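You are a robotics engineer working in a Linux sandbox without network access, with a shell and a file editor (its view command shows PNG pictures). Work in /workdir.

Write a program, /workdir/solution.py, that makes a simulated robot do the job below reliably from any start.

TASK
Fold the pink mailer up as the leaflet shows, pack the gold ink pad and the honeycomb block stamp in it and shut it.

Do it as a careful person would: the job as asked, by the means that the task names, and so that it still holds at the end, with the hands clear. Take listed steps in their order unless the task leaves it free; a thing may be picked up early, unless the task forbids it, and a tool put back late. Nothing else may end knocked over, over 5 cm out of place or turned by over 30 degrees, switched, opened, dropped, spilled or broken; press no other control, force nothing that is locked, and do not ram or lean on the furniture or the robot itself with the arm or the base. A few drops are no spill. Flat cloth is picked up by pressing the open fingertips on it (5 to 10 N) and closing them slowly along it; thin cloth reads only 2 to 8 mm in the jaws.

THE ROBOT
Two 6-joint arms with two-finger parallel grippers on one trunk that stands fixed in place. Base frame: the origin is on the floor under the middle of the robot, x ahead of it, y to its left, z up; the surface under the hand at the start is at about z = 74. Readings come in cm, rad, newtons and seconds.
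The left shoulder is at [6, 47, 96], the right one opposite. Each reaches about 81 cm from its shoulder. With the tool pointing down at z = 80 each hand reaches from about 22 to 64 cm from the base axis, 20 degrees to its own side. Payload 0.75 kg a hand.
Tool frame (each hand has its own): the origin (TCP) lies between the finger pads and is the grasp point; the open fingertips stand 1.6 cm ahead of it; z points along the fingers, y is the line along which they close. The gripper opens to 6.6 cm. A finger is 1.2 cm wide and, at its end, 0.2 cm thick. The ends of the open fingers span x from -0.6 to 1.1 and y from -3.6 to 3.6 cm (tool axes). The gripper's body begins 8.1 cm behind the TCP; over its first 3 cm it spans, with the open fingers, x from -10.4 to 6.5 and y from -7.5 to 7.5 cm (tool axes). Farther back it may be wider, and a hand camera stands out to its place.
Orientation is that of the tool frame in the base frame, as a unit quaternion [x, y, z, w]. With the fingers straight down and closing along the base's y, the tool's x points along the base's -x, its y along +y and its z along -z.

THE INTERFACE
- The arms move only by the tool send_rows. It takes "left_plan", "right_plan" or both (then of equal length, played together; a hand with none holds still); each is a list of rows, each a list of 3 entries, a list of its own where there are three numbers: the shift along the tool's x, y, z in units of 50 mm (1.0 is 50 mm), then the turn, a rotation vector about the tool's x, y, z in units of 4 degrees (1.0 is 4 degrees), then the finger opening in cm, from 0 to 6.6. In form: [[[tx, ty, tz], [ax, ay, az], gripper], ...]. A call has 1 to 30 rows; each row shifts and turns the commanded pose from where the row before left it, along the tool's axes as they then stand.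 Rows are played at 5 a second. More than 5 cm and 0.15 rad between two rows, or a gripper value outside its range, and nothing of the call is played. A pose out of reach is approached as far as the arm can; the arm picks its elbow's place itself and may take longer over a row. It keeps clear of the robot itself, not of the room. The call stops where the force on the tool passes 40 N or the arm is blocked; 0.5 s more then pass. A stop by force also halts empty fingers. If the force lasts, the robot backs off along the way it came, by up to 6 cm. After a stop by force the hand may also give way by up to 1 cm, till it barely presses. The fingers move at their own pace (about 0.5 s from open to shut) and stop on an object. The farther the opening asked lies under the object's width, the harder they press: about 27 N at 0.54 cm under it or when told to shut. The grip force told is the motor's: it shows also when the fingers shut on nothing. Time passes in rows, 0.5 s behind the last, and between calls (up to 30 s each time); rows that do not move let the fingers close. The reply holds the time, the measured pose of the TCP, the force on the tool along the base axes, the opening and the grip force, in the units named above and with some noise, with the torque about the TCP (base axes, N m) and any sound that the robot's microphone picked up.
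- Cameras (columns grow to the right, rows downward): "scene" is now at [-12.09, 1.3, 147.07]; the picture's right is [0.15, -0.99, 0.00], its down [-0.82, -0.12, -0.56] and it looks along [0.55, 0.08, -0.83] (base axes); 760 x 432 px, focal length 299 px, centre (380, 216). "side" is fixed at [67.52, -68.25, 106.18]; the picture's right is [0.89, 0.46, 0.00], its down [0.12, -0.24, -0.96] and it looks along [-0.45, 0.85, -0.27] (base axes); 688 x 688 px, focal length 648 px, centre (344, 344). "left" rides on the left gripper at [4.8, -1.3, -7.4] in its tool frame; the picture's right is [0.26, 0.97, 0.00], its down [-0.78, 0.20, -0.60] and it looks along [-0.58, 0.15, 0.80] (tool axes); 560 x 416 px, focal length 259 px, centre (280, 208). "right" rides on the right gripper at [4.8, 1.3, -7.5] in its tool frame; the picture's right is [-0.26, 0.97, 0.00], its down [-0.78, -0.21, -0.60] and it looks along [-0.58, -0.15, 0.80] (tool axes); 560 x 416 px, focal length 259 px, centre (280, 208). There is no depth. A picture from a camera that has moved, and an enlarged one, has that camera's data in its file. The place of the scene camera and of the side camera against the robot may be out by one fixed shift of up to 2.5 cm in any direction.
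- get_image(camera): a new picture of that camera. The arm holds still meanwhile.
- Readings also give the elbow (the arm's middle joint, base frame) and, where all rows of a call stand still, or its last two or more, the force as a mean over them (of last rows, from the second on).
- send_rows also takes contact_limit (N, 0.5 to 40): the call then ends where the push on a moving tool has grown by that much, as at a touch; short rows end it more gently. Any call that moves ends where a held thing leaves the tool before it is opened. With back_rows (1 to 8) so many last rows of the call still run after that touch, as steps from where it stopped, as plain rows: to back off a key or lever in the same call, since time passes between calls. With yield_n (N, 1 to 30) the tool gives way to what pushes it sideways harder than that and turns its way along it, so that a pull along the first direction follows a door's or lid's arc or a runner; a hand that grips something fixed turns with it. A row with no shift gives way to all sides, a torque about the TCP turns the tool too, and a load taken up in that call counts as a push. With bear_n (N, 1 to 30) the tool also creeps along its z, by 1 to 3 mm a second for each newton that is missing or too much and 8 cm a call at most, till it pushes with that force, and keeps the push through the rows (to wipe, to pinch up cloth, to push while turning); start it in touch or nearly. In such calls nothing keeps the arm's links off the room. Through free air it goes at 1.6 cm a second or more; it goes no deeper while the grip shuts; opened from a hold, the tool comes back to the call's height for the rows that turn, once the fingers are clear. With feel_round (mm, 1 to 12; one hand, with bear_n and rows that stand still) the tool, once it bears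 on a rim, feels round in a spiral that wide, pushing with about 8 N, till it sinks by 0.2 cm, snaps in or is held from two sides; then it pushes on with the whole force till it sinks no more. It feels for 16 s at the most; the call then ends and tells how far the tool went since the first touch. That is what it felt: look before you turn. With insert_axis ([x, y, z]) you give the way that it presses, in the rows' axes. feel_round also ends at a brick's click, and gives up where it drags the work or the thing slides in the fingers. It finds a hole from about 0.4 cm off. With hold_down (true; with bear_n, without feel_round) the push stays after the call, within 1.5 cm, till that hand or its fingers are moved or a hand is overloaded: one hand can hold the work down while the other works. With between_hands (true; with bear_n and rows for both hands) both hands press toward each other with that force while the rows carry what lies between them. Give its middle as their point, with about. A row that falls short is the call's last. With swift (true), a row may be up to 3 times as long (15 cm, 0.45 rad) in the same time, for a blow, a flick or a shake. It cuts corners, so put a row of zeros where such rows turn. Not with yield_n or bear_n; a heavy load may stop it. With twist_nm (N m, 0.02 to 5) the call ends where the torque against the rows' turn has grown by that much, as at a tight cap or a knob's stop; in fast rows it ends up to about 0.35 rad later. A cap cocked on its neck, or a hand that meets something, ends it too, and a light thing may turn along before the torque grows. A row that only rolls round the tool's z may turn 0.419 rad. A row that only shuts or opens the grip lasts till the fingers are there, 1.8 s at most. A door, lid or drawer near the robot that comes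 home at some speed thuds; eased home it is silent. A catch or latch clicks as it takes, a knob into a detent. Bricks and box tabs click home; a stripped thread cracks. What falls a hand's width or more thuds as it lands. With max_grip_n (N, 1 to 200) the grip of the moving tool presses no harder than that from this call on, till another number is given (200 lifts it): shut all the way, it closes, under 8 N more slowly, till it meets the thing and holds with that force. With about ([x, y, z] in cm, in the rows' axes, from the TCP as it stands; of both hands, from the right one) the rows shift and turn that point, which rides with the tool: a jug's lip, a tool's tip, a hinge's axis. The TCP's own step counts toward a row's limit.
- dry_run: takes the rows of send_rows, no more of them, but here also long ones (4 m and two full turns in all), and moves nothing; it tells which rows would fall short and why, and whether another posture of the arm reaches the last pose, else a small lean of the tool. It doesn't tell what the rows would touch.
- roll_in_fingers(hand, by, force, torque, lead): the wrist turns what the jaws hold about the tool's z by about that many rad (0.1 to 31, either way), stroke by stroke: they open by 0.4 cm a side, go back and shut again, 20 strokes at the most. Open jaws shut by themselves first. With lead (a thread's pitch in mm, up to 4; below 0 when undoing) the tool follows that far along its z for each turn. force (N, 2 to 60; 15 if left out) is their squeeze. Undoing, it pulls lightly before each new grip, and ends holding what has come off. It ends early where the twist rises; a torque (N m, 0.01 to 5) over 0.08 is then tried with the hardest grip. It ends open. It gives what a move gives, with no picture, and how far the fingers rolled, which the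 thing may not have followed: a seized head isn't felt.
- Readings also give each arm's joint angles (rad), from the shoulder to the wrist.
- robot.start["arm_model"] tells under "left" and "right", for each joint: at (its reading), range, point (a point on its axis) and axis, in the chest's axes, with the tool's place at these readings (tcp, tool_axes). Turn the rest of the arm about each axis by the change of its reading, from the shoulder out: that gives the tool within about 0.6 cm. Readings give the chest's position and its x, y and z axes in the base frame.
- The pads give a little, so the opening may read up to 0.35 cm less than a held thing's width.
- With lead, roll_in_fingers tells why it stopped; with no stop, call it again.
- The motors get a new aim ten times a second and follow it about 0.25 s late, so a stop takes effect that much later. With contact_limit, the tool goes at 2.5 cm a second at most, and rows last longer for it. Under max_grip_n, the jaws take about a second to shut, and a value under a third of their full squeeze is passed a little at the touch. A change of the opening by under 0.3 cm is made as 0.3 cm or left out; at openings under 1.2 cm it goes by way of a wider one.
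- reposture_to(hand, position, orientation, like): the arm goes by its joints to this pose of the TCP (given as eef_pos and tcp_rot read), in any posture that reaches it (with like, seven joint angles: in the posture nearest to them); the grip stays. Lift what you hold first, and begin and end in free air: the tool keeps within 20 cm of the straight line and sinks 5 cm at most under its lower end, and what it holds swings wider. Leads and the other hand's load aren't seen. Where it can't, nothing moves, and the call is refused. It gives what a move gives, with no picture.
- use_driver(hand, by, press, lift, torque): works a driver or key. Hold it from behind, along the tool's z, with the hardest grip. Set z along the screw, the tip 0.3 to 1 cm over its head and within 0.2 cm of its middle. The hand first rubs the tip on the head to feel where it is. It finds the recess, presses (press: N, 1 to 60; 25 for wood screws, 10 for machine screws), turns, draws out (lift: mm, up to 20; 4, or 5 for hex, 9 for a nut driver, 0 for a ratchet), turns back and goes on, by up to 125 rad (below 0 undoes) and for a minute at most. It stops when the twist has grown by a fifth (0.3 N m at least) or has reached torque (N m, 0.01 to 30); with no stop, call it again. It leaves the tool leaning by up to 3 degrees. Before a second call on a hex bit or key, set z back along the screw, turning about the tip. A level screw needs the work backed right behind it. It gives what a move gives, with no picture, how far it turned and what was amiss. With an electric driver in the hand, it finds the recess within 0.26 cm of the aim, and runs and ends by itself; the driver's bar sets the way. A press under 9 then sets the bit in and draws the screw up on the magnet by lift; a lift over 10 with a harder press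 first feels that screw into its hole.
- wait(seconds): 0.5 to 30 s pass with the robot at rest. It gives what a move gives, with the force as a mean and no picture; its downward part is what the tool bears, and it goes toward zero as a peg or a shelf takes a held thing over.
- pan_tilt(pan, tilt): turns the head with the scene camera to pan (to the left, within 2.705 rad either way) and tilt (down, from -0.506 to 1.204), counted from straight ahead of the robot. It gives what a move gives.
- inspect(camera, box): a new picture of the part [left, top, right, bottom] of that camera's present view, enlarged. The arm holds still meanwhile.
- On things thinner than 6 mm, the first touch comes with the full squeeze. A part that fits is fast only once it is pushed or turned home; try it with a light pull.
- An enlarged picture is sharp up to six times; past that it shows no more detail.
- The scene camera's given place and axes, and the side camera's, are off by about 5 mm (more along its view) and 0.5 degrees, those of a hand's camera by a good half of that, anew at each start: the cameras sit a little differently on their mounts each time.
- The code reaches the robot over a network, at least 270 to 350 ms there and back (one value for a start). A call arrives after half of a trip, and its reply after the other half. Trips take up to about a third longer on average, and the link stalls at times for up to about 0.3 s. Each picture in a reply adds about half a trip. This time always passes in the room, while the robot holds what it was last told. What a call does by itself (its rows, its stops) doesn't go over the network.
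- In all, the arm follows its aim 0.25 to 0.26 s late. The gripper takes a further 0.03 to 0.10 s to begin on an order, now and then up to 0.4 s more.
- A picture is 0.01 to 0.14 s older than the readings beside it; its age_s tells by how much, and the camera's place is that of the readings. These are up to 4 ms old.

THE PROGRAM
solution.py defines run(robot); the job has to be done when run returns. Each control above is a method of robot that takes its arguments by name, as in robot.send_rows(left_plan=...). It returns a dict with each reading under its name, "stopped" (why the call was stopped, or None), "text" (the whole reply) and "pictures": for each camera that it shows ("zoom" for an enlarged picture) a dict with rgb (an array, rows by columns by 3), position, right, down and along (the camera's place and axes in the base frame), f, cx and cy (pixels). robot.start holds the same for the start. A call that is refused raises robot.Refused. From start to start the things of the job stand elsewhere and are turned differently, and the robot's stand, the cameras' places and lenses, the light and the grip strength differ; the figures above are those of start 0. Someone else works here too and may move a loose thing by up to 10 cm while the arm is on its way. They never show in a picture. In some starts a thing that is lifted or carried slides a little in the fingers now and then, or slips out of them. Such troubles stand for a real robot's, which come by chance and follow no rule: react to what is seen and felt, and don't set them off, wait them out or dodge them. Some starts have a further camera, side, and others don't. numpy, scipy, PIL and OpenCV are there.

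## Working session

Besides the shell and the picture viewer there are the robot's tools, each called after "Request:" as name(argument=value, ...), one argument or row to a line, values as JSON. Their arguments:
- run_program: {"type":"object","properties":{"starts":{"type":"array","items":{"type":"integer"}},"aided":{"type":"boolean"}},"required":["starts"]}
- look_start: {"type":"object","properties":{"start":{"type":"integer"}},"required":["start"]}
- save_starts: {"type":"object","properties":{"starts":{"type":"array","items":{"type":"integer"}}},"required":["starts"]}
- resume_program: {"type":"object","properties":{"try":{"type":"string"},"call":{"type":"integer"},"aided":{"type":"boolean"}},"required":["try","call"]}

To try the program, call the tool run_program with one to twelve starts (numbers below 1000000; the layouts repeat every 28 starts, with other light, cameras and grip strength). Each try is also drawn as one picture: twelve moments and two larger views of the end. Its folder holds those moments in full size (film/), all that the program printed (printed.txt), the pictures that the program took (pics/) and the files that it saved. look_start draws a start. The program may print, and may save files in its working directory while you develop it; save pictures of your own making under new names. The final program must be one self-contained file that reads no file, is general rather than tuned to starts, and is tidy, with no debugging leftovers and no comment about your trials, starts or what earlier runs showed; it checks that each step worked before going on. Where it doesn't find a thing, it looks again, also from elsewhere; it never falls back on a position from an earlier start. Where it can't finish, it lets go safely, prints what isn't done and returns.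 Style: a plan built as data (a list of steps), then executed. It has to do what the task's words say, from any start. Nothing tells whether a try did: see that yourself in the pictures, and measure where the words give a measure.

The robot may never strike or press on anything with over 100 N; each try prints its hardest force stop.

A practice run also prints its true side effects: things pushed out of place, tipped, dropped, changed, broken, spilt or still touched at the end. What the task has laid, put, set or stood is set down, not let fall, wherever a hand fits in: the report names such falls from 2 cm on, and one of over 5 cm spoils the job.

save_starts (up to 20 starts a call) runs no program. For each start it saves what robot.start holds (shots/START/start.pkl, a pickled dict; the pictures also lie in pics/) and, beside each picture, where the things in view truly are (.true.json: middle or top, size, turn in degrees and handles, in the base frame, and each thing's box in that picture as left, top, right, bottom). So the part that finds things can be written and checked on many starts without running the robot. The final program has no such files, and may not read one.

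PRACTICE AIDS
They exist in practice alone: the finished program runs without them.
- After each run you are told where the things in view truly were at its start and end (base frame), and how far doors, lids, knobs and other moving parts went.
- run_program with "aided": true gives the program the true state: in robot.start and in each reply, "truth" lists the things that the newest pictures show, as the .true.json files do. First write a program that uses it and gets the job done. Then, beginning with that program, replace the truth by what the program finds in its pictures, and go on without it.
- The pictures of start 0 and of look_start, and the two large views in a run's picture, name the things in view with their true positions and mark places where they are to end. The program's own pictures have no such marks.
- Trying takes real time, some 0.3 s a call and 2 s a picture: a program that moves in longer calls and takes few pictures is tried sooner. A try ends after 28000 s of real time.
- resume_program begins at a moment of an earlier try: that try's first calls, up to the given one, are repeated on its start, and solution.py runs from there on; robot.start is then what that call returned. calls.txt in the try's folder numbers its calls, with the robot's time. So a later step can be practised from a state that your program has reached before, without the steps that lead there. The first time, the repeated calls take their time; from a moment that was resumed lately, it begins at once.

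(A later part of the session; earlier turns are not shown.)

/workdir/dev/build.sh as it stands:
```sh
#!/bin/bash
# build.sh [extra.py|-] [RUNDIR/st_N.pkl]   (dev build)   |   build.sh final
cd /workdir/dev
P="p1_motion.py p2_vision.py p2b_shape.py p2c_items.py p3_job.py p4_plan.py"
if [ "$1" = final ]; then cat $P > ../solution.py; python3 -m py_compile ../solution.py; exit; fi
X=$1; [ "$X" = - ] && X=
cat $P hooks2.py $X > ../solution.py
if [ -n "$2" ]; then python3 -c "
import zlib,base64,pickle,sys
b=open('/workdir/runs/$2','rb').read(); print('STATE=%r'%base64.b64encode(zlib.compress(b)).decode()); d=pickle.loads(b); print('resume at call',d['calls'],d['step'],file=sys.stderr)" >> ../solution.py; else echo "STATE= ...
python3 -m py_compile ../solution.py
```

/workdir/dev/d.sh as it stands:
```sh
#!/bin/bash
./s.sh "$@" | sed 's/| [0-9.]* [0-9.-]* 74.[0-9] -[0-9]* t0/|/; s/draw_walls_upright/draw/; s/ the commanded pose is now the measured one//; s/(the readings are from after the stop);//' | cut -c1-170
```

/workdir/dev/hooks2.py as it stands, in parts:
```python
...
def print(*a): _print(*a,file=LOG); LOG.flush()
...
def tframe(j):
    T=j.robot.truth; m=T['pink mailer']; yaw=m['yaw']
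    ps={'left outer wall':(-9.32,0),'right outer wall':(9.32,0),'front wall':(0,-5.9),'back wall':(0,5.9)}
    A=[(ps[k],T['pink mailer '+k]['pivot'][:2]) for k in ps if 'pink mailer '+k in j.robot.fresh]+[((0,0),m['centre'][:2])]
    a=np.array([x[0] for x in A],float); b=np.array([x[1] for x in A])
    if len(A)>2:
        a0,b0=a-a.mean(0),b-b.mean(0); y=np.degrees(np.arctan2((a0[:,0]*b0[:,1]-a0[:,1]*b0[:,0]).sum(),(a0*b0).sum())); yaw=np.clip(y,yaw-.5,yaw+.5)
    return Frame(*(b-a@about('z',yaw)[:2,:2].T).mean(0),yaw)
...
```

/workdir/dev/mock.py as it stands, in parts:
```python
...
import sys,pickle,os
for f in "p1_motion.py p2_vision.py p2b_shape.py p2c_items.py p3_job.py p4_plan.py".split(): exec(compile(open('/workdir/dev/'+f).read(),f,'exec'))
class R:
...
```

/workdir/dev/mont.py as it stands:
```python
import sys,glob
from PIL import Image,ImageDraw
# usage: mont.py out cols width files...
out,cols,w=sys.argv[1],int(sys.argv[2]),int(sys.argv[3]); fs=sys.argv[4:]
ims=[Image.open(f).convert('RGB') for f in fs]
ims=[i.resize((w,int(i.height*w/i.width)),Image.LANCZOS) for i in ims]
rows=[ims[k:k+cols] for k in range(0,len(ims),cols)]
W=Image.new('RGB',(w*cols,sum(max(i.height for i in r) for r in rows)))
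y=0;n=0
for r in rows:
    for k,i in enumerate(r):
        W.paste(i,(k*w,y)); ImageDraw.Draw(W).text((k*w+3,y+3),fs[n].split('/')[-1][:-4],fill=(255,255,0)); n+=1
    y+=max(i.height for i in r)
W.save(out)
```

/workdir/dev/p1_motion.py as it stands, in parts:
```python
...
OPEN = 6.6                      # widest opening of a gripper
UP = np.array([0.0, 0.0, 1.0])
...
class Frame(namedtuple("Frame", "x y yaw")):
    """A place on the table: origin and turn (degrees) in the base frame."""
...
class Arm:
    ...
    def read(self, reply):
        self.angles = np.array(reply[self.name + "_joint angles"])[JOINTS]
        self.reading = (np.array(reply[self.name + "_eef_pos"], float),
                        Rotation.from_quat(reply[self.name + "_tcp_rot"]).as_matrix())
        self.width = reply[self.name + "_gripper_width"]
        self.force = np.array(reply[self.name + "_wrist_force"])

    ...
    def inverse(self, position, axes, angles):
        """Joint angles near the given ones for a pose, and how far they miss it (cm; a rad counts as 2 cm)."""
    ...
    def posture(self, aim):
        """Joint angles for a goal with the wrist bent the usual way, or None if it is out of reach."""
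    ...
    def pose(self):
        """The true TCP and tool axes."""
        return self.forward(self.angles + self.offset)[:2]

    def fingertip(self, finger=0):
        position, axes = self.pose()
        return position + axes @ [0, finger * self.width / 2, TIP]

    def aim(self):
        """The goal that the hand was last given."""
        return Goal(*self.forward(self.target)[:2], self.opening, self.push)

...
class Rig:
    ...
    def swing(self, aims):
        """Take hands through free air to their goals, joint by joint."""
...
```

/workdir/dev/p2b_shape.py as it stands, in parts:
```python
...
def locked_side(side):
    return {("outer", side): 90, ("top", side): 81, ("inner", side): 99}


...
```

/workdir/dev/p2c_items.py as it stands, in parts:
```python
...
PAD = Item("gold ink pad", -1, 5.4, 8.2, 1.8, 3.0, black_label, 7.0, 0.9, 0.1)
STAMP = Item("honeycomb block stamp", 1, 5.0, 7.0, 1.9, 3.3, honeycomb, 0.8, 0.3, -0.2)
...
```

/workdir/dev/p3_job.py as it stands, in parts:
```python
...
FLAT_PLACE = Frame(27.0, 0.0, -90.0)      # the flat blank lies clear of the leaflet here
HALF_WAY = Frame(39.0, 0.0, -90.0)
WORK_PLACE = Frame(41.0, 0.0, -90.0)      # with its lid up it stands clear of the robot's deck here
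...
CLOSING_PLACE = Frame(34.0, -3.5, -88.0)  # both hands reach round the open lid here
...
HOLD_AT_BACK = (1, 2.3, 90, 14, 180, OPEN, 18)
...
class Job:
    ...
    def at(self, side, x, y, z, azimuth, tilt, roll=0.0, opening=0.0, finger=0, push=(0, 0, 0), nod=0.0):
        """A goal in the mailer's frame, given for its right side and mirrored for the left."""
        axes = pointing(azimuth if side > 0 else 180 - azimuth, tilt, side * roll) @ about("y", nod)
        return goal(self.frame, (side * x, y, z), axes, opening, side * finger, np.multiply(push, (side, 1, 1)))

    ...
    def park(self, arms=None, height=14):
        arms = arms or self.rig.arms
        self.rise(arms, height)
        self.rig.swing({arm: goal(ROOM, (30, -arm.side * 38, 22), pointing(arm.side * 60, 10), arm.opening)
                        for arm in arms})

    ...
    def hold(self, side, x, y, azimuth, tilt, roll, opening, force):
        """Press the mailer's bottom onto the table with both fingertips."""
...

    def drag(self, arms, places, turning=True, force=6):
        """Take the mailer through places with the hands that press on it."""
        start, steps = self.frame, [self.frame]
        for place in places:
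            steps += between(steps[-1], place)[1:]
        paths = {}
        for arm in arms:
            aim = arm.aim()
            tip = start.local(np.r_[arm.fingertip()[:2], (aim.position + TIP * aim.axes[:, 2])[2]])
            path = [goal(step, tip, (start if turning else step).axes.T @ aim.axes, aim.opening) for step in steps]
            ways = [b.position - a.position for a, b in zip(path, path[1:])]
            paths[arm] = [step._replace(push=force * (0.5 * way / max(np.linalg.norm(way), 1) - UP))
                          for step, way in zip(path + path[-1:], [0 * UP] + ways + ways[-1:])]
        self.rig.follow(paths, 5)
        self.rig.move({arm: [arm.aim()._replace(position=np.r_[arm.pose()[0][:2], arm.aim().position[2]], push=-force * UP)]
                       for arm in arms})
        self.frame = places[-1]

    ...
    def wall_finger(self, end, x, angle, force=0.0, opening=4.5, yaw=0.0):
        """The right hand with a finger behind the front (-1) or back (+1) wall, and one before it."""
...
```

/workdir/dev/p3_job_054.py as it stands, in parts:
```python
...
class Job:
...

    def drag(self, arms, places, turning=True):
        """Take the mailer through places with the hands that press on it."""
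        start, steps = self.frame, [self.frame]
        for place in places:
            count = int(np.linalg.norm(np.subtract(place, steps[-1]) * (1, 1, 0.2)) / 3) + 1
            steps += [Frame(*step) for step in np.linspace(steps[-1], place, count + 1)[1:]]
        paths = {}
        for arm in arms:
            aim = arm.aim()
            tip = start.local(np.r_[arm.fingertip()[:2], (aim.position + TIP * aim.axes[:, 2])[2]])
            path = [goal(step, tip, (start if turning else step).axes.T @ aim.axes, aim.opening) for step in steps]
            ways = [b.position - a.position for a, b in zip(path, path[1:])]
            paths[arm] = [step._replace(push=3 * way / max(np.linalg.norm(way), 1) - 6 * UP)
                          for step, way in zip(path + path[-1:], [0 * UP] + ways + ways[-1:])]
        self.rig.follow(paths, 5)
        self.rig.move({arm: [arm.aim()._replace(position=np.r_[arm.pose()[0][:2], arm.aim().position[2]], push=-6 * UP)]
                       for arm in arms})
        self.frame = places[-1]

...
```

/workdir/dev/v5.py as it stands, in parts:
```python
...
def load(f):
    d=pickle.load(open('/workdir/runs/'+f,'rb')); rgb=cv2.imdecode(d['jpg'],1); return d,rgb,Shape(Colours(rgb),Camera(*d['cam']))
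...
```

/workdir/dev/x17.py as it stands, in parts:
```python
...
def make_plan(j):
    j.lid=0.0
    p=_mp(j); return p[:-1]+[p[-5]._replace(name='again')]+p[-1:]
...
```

```bash
cd /workdir/dev; ./d.sh 088_start5 529 | cut -c1-150; python3 mont.py m1.png 4 400 $(ls ../runs/088_start5/pics/*zoom.png | tail -8)
```

```text
529 draw | Rbe=76 B=83 Lfe=77 F=90 Rfe=84 | l[-7.5 0 6.1] e[-0.1 0.8 0.9] F[-7 -8 23] w2.17
LOOK 530 q0.36 [39.2 1.2 -93.8] err [0.2 0.1 0.4] B=82 F=90 Rout=30 Rtop=9 Rin=1
532 draw | Rbe=81 B=87 Lfe=83 F=85 Lbe=79 Rfe=78 | l[-7.1 -0.3 6.2] e[0 0.8 0.9] F[-2 2 19] w2.15
LOOK 533 q0.33 [39.2 1.2 -93.8] err [0.2 0.1 0.4] B=87 F=85 Rout=30 Rtop=7 Rin=1
537 experiment | Rout=35 Rtop=2 | r[20.5 -1.5 3.6] e[-0.2 0.1 0] F[5 -4 2] w1.90
539 experiment | Rwing=-2 Rout=57 Rfe=84 | r[16.5 -1.8 9.1] e[0.1 -0.1 -0.3] F[1 0 -5] w2.20
539 [57, 2, 1, -99, 84] [88, 85] [16.1 -0.8 9.4]
542 experiment | Rbe=88 Rout=74 Rtop=4 Rin=3 Rfe=87 | r[13.3 -1.2 10.3] e[0.1 0.1 -0.1] F[6 -4 1] w1.90
542 [74, 4, 3, 88, 87] [-99, 85] [12.7 -0.6 10.7]
545 experiment | Rout=87 Rfe=89 | r[10.5 -0.8 9.6] e[0.2 0.1 -0.1] F[6 -5 1] w1.60
545 [87, 5, 4, 89, 89] [-99, 85] [9.8 -0.5 9.9]
548 experiment | Rbe=90 Rout=90 Rtop=14 Rin=11 | r[9.7 -0.5 8.8] e[0.4 0.5 0] F[8 -4 3] w2.96
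548 [90, 14, 11, 90, 90] [-99, 85] [8.3 -0.2 9.3]
551 experiment | Rtop=41 Rin=13 | 39.3 1.1 74.2 -95 t1 r[8.7 -0.4 7.8] e[0.3 0.6 -0] F[8 -3 4] w4.56
551 [90, 41, 13, 90, 90] [-99, 85] [6.6 -0.1 8.6]
554 experiment | Rtop=61 | r[8.2 -0.1 6.8] e[0.2 0.6 0.1] F[7 -4 4] w5.91
554 [90, 61, 12, 90, 90] [-99, 85] [5.4 -0.1 7.8]
557 experiment | Rtop=79 Rin=10 | r[7.8 -0.2 5.7] e[0.2 0.5 0.2] F[7 -3 3] w6.59
557 [90, 79, 10, 90, 90] [-99, 85] [4.6 -0.2 6.5]
560 experiment | Rtop=94 | r[7.7 -0.4 4.6] e[0.1 0.3 0.1] F[7 -3 3] w6.59
560 [90, 94, 9, 90, 90] [-99, 85] [4.4 -0.3 5.1]
```

```bash
cd /workdir/dev
python3 - <<'P'
s=open('p3_job.py').read()
s=s.replace("def drag(self, arms, places, turning=True):","def drag(self, arms, places, turning=True, force=6):")
s=s.replace("step._replace(push=3 * way / max(np.linalg.norm(way), 1) - 6 * UP)","step._replace(push=force * (0.5 * way / max(np.linalg.norm(way), 1) - UP))")
s=s.replace("arm.aim().position[2]], push=-6 * UP)]","arm.aim().position[2]], push=-force * UP)]")
open('p3_job.py','w').write(s)
P
cat > x20.py <<'E'

def experiment(j):
    j.hold(-1,*HOLD_AT_BACK)
    def hy(): 
        a=j.rig.left.pose()[1][:,1]; return np.degrees(np.arctan2(a[1],a[0]))
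    for force in (6,12,18):
        for d in ((0,0,6),(-4,0,0),(4,0,-6),(0,0,5),(0,0,-5)):
            f0,h0,p0=tframe(j),hy(),j.rig.left.fingertip()
            j.drag([j.rig.left],[Frame(*np.add(j.frame,d))],True,force)
            f1=tframe(j)
            print('  %d RES'%j.robot.calls,force,d,'mailer',np.round(np.subtract(f1,f0),1),'hand',np.round((j.rig.left.fingertip()-p0)[:2],1),round((hy()-h0+180)%360-180,1),np.round(j.rig.left.force))
            j.frame=Frame(*np.add(f1,j.tied))
E
./build.sh x20.py 087_start12/st_324.pkl; cat mock.py
```

```text
# offline smoke test: perfect kinematic robot, perception stubbed.  mock.py [dx dy dyaw]
import sys,pickle,os
for f in "p1_motion.py p2_vision.py p2b_shape.py p2c_items.py p3_job.py p4_plan.py".split(): exec(compile(open('/workdir/dev/'+f).read(),f,'exec'))
class R:
    start=pickle.load(open('/workdir/shots/3/start.pkl','rb'))
    class Refused(Exception): pass
def trial(off,pad,stamp,blank):
    j=Job(R); out=[]
    def play(tracks,carrying=False,**o):
        for a,t in tracks.items():
            a.target,a.opening,a.push=t[-1]; a.angles=a.target; a.width=a.opening
    j.rig.play=play; j.rig.pause=lambda *a:None; j.holds=lambda it:True
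    j.frame=Frame(*blank); j.calibrated=True; j.park(); L={PAD:Frame(*pad),STAMP:Frame(*stamp)}
    def look(e=None,settled=False):
        j.folds.update(e or {}); j.folds.update({k:v for k,v in (e or {}).items()})
        if j.frame in (FLAT_PLACE,HALF_WAY,WORK_PLACE,CLOSING_PLACE): j.frame=Frame(*np.add(j.frame,off)); j.offd=True
        return 0
    j.look=look
    def find(it): j.lying[it]=j.lying.get(it,L[it]); return j.lying[it]
    j.back_off=lambda:out.append('backoff'); j.find_item=find; j.measure_lid=lambda:j.rig.swing({j.rig.right:j.at(1,16,-1,11,180,58,0,OPEN)}); j.spot_item=lambda it,c,r,f=0: c if isinstance(c,Frame) else Frame(c[0],c[1],-90)
    for s in make_plan(j)[1:]:
        try: s.action(); j.park()
        except Failed as e: out.append('%s: %s'%(s.name,e)); j.back_off(); j.park()
        look(s.folds)
    return out
if __name__=='__main__':
    import json
    for k,off in enumerate([(0,0,0),(2,0,5),(-2,0,-5),(2,2,-5),(-2,-2,5),(0,2,5),(0,-2,-5)]*int(sys.argv[1])):
        T={t['name']:(*t['centre'][:2],t.get('yaw')) for t in json.load(open('/workdir/shots/%d/pics/000_scene.true.json'%k))['things'] if 'centre' in t}
        f=lambda t:(t[0],t[1],t[2]%180-180)
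        print(k,off,trial(np.add(off,1e-6),f(T[PAD.name]),f(T[STAMP.name]),T['pink mailer']),flush=True)resume at call 324 slide the mailer to x = 41
```

Request:
resume_program(
  try="087_start12",
  call=324,
  aided=true,
)

```text
start 12: the program ran to its end; ended at 537 s after 138 calls; force stops 0; side effects: parcel is still touched; picture: runs/089_start12/film.png
truly, at the start (base frame, cm): pink mailer middle [29.6, -13.9, 74.1], turned -97.0 degrees; gold ink pad middle [37.4, 27.8, 74.9], turned -120.0 degrees; pink mailer inside top [30.0, -13.9, 74.3], turned -97.0 degrees; honeycomb block stamp middle [35.0, -39.7, 74.9], turned 128.0 degrees; pink mailer left wall top middle [31.5, 1.8, 74.1], turned to 0.0 degrees (shut 90.0, open 0.0); pink mailer left inner wall middle [31.9, 5.1, 74.1], turned to 0.0 degrees (shut 90.0, open 0.0); pink mailer left outer wall middle [31.1, -1.6, 74.1], turned to -0.0 degrees (shut 90.0, open 0.0); pink mailer left front ear middle [22.2, -1.3, 74.1], turned to -0.0 degrees (shut 90.0, open 0.0); pink mailer right lid wing middle [46.0, -26.4, 74.1], turned to 0.0 degrees (shut 90.0, open 0.0); pink mailer left back ear middle [39.7, -3.4, 74.1], turned to 0.0 degrees (shut 90.0, open 0.0); pink mailer right back ear middle [37.0, -26.5, 74.1], turned to 0.0 degrees (shut 90.0, open 0.0); pink mailer right inner wall middle [27.3, -32.9, 74.1], turned to 0.0 degrees (shut 90.0, open 0.0); pink mailer front wall middle [20.7, -12.8, 74.1], turned to 0.0 degrees (shut 90.0, open 0.0); pink mailer right wall top middle [27.7, -29.6, 74.1], turned to 0.0 degrees (shut 90.0, open 0.0); pink mailer right outer wall middle [28.1, -26.2, 74.1], turned to -0.0 degrees (shut 90.0, open 0.0); pink mailer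 back wall middle [38.5, -15.0, 74.1], turned to -0.0 degrees (shut 90.0, open 0.0)
truly, at the end (base frame, cm): pink mailer middle [38.1, -1.0, 74.1], turned -106.0 degrees; gold ink pad middle [35.7, 37.1, 74.9], turned 106.0 degrees; pink mailer inside top [38.5, -1.1, 74.3], turned -106.0 degrees; honeycomb block stamp middle [40.6, -36.9, 74.9], turned -105.0 degrees; pink mailer back wall middle [45.4, -3.0, 76.7], turned to 57.9 degrees (shut 90.0, open 0.0); pink mailer front wall middle [29.5, 1.4, 74.2], turned to 0.4 degrees (shut 90.0, open 0.0); pink mailer left outer wall middle [41.4, 11.0, 74.2], turned to 0.5 degrees (shut 90.0, open 0.0); pink mailer left back ear middle [48.4, 8.2, 76.6], turned to -0.1 degrees (shut 90.0, open 0.0); pink mailer left front ear middle [32.7, 12.6, 74.2], turned to 0.4 degrees (shut 90.0, open 0.0); pink mailer left wall top middle [42.3, 14.3, 74.2], turned to -0.1 degrees (shut 90.0, open 0.0); pink mailer right outer wall middle [34.8, -12.9, 74.2], turned to 0.3 degrees (shut 90.0, open 0.0); pink mailer lid middle [49.9, -4.2, 84.2], turned to -0.5 degrees (shut 90.0, open 0.0); pink mailer right back ear middle [42.2, -14.1, 76.6], turned to -0.9 degrees (shut 90.0, open 0.0); pink mailer right front ear middle [26.5, -9.8, 74.2], turned to 0.1 degrees (shut 90.0, open 0.0); pink mailer left inner wall middle [43.2, 17.5, 74.2], turned to -0.0 degrees (shut 90.0, open 0.0); pink mailer left lid wing middle [52.7, 5.8, 84.2], turned to 0.1 degrees (shut 90.0, open 0.0)
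truly, parts that move: pink mailer left wall top turns from 90 (shut) to 0 (open) degrees: 0 at the start, -0.1 to 0 on the way, -0.1 at the end; pink mailer left inner wall turns from 90 (shut) to 0 (open) degrees: 0 at the start, 0 to 0 on the way, -0 at the end; pink mailer left outer wall turns from 90 (shut) to 0 (open) degrees: -0 at the start, -0 to 0.9 on the way, 0.5 at the end; pink mailer left front ear turns from 90 (shut) to 0 (open) degrees: -0 at the start, -0 to 0.4 on the way, 0.4 at the end; pink mailer right lid wing turns from 90 (shut) to 0 (open) degrees: 0 at the start, -14 to 0.2 on the way, -5.5 at the end; pink mailer left back ear turns from 90 (shut) to 0 (open) degrees: 0 at the start, -0.1 to 0 on the way, -0.1 at the end; pink mailer right back ear turns from 90 (shut) to 0 (open) degrees: 0 at the start, -10.5 to 40.3 on the way, -0.9 at the end; pink mailer right inner wall turns from 90 (shut) to 0 (open) degrees: 0 at the start, 0 to 0 on the way, -0 at the end
ALL DONE | repeated: [] lid -0.5
```

```bash
cd /workdir/dev; r=$(ls ../runs | tail -1); ./s.sh $r 0 | grep -E "RES|!|Trace|Error"
```

```text
338 RES 6 (0, 0, 6) mailer [-0.2 0.2 0.4] hand [0.1 0.3] 5.6 [-5 7 8]
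348 RES 6 (-4, 0, 0) mailer [-3.4 0 1.7] hand [-4 0.1] 0.5 [1 -5 8]
358 RES 6 (4, 0, -6) mailer [3.7 -0.3 -4.2] hand [4 -0.4] -6.6 [-4 8 8]
366 RES 6 (0, 0, 5) mailer [-0.1 0.1 -0] hand [0.1 0.2] 5.4 [-5 7 9]
374 RES 6 (0, 0, -5) mailer [0.1 0 -0.2] hand [-0.1 -0.1] -5.1 [4 -8 7]
382 RES 12 (0, 0, 6) mailer [-0.2 0.1 0.2] hand [0 0.2] 5.4 [-3 3 14]
392 RES 12 (-4, 0, 0) mailer [-3.5 0.1 1.3] hand [-4 0.2] 0.8 [2 -6 13]
402 RES 12 (4, 0, -6) mailer [3.8 -0.6 -4.5] hand [3.9 -0.5] -6.8 [-3 6 16]
410 RES 12 (0, 0, 5) mailer [-0.2 0.2 0.4] hand [-0.1 0.2] 5.2 [-4 7 14]
418 RES 12 (0, 0, -5) mailer [0 0 0] hand [-0.1 -0.1] -4.8 [4 -8 13]
426 RES 18 (0, 0, 6) mailer [-0.1 0 0.1] hand [-0.2 0.2] 6.4 [5 -7 17]
436 RES 18 (-4, 0, 0) mailer [-3.3 0.4 1.2] hand [-3.8 0.5] 0.2 [2 -8 17]
446 RES 18 (4, 0, -6) mailer [3.7 -0.6 -4.8] hand [3.9 -0.5] -6.8 [-1 6 19]
454 RES 18 (0, 0, 5) mailer [0 0 0.1] hand [-0.2 0.2] 5.1 [4 -8 17]
462 RES 18 (0, 0, -5) mailer [0 0 0] hand [-0.2 0] -4.6 [6 -8 15]
```

```bash
cd /workdir/dev
cat > reach.py <<'E'
# reach.py : which steps fail by IK for yaw/x/y offsets, with calibrations from earlier runs
import sys,pickle,glob
from collections import Counter
exec(open('mock.py').read().split("def trial")[0])
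def offsets():
    out=[]
    for d in sorted(glob.glob('../runs/08[37]_start*'))+sorted(glob.glob('../runs/079_start*')):
        f=sorted(glob.glob(d+'/st_*.pkl'),key=lambda p:int(p.split('_')[-1][:-4]))
        if len(f)>2:
            s=pickle.load(open(f[2],'rb')); out.append((d.split('start')[1],[a['offset'] for a in s['arms']]))
    return list(dict(out).items())
def trial(off,offs,names):
    j=Job(R); out=[]
    for a,o in zip(j.rig.arms,offs): a.offset=o
    def play(tracks,carrying=False,**o):
        for a,t in tracks.items():
            a.target,a.opening,a.push=t[-1]; a.angles=a.target-a.offset; a.width=a.opening
    j.rig.play=play; j.rig.pause=lambda *a:None; j.holds=lambda it:True; j.calibrated=True; j.frame=FLAT_PLACE; j.park()
    j.look=lambda e=None,settled=False: j.folds.update(e or {}) or 0
    j.lying={PAD:Frame(36,37,-75),STAMP:Frame(36,-37,-105)}; j.find_item=lambda it:j.lying[it]
    j.back_off=lambda:None; j.measure_lid=lambda:j.rig.swing({j.rig.right:j.at(1,16,-1,11,180,58,0,OPEN)}); j.spot_item=lambda it,c,r,f=0: c if isinstance(c,Frame) else Frame(c[0],c[1],-90)
    places=iter([FLAT_PLACE,HALF_WAY,WORK_PLACE,CLOSING_PLACE])
    for s in make_plan(j)[3:]:
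        if s.name.startswith('slide'): j.frame=Frame(*np.add(next(places),off)); continue
        if not names or any(n in s.name for n in names):
            try: s.action()
            except Failed as e: out.append(s.name.replace('the ','')+str(e)[3:9])
            try: j.park()
            except Failed: pass
        if 'roll' in s.name: j.folds.update({'back':88,'front':88,**locked_side(1 if 'right' in s.name else -1)})
        else: j.folds.update(s.folds)
    return out
if __name__=='__main__':
    O=offsets()[:int(sys.argv[1])]
    for off in eval(sys.argv[2]):
        c=Counter(x for _,o in O for x in trial(off,o,sys.argv[3:])); print(off,dict(c),flush=True)
E
python3 - <<'P'
import pickle,glob,numpy as np
for d in sorted(glob.glob('../runs/087_start*')):
    f=sorted(glob.glob(d+'/st_*.pkl'),key=lambda p:int(p.split('_')[-1][:-4])); s=pickle.load(open(f[2],'rb')); print(d[-7:],[np.degrees(a['offset']).round(1).tolist() for a in s['arms']])
print(np.degrees(s['arms'][1]['limits']).round().tolist())
P
time python3 reach.py 4 "[(0,0,-12),(0,0,-8),(0,0,-5),(0,0,5),(0,0,8),(0,0,12),(-3,0,0),(3,0,0),(0,3,0),(0,-3,0)]"
```

```text
start11 [[0.3, -0.1, 0.2, -0.8, 1.2, -2.2], [-0.6, -0.1, -0.0, 2.3, 1.9, 0.8]]
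start12 [[-0.7, -0.3, 0.1, 3.8, -0.6, -0.8], [-2.3, -0.6, 0.7, 4.7, 0.9, -2.2]]
start13 [[-0.5, -0.1, 0.2, 0.5, 2.3, 0.2], [0.3, 0.1, -0.2, 0.7, 1.2, -0.2]]
_start2 [[0.6, -0.2, 0.1, 0.5, -1.3, 1.0], [0.3, 0.3, -0.4, -1.9, 1.4, 3.5]]
_start4 [[-0.3, 0.0, -0.1, -0.3, 1.9, -2.0], [0.2, -0.2, 0.1, 1.0, -0.8, -3.0]]
_start5 [[-1.0, -0.2, -0.1, 2.7, 1.3, -2.0], [1.0, 0.1, -0.1, -2.0, -0.3, 0.3]]
[[-172.0, 172.0], [-101.0, 67.0], [5.0, 175.0], [-172.0, 172.0], [-102.0, 123.0], [-172.0, 172.0]]
Could not take the lid down: the left hand cannot reach [43. -2. 79.]
Could not take the lid down: the left hand cannot reach [43. -2. 79.]
Could not take the lid down: the left hand cannot reach [43. -2. 79.]
Could not take the lid down: the left hand cannot reach [43. -2. 79.]
(0, 0, -12) {'crease front wall right': 4}
(0, 0, -8) {'crease front wall right': 4}
(0, 0, -5) {}
(0, 0, 5) {}
(0, 0, 8) {}
(0, 0, 12) {}
(-3, 0, 0) {}
(3, 0, 0) {}
(0, 3, 0) {}
(0, -3, 0) {}
real	0m50.437s
user	0m49.915s
sys	0m0.146s
```

```bash
cd /workdir/dev; cat > t12.py <<'E'
exec(open('mock.py').read().split("def trial")[0])
np.set_printoptions(precision=0,suppress=True)
j=Job(R); a=j.rig.right
for yaw in (-90,-97):
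    j.frame=Frame(40.5,0,yaw); q=a.posture(j.wall_finger(-1,17,40))
    for st in [(50, 2), (80, 4), (86, 4, 0.7), (86, 4, 0.7, 13),(86, 4, 0.7, 26), (100, 6, 1, 18),(110, 8, 1.8, 8), (120, 9, 3.3), (130, 10, 4.5), (144, 11, 5.3)]:
        g=j.wall_finger(-1,7.2,*st); q,m=a.inverse(g.position,g.axes,q); print(yaw,st,np.degrees(q),round(m,2))
E
python3 t12.py
```

```text
-90 (50, 2) [ 41.  32. 118. 103.  37. -13.] 0.0
-90 (80, 4) [ 38.  34. 113.  97.  39.  30.] 0.0
-90 (86, 4, 0.7) [ 39.  33. 116. 100.  39.  34.] 0.0
-90 (86, 4, 0.7, 13) [ 43.  31. 123. 125.  33.  23.] 0.0
-90 (86, 4, 0.7, 26) [ 49.  29. 126. 155.  29.   7.] 0.0
-90 (100, 6, 1, 18) [ 44.  31. 122. 133.  31.  26.] 0.0
-90 (110, 8, 1.8, 8) [ 39.  34. 116. 109.  35.  40.] 0.0
-90 (120, 9, 3.3) [ 35.  38. 109.  93.  40.  50.] 0.01
-90 (130, 10, 4.5) [ 34.  39. 106.  92.  41.  53.] 0.0
-90 (144, 11, 5.3) [ 33.  42. 104.  90.  41.  56.] 0.0
-97 (50, 2) [ 46.  31. 120. 118.  33. -19.] 0.0
-97 (80, 4) [ 41.  32. 118. 111.  34.  24.] 0.0
-97 (86, 4, 0.7) [ 43.  32. 120. 115.  34.  27.] 0.0
-97 (86, 4, 0.7, 13) [ 48.  30. 125. 144.  30.  13.] 0.0
-97 (86, 4, 0.7, 26) [ 55.  29. 127. 172.  28.  -3.] 0.75
-97 (100, 6, 1, 18) [ 49.  30. 125. 152.  28.  16.] 0.0
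-97 (110, 8, 1.8, 8) [ 43.  32. 120. 126.  31.  32.] 0.0
-97 (120, 9, 3.3) [ 38.  35. 114. 107.  36.  43.] 0.0
-97 (130, 10, 4.5) [ 37.  37. 112. 105.  36.  46.] 0.0
-97 (144, 11, 5.3) [ 36.  39. 110. 104.  37.  49.] 0.0
```

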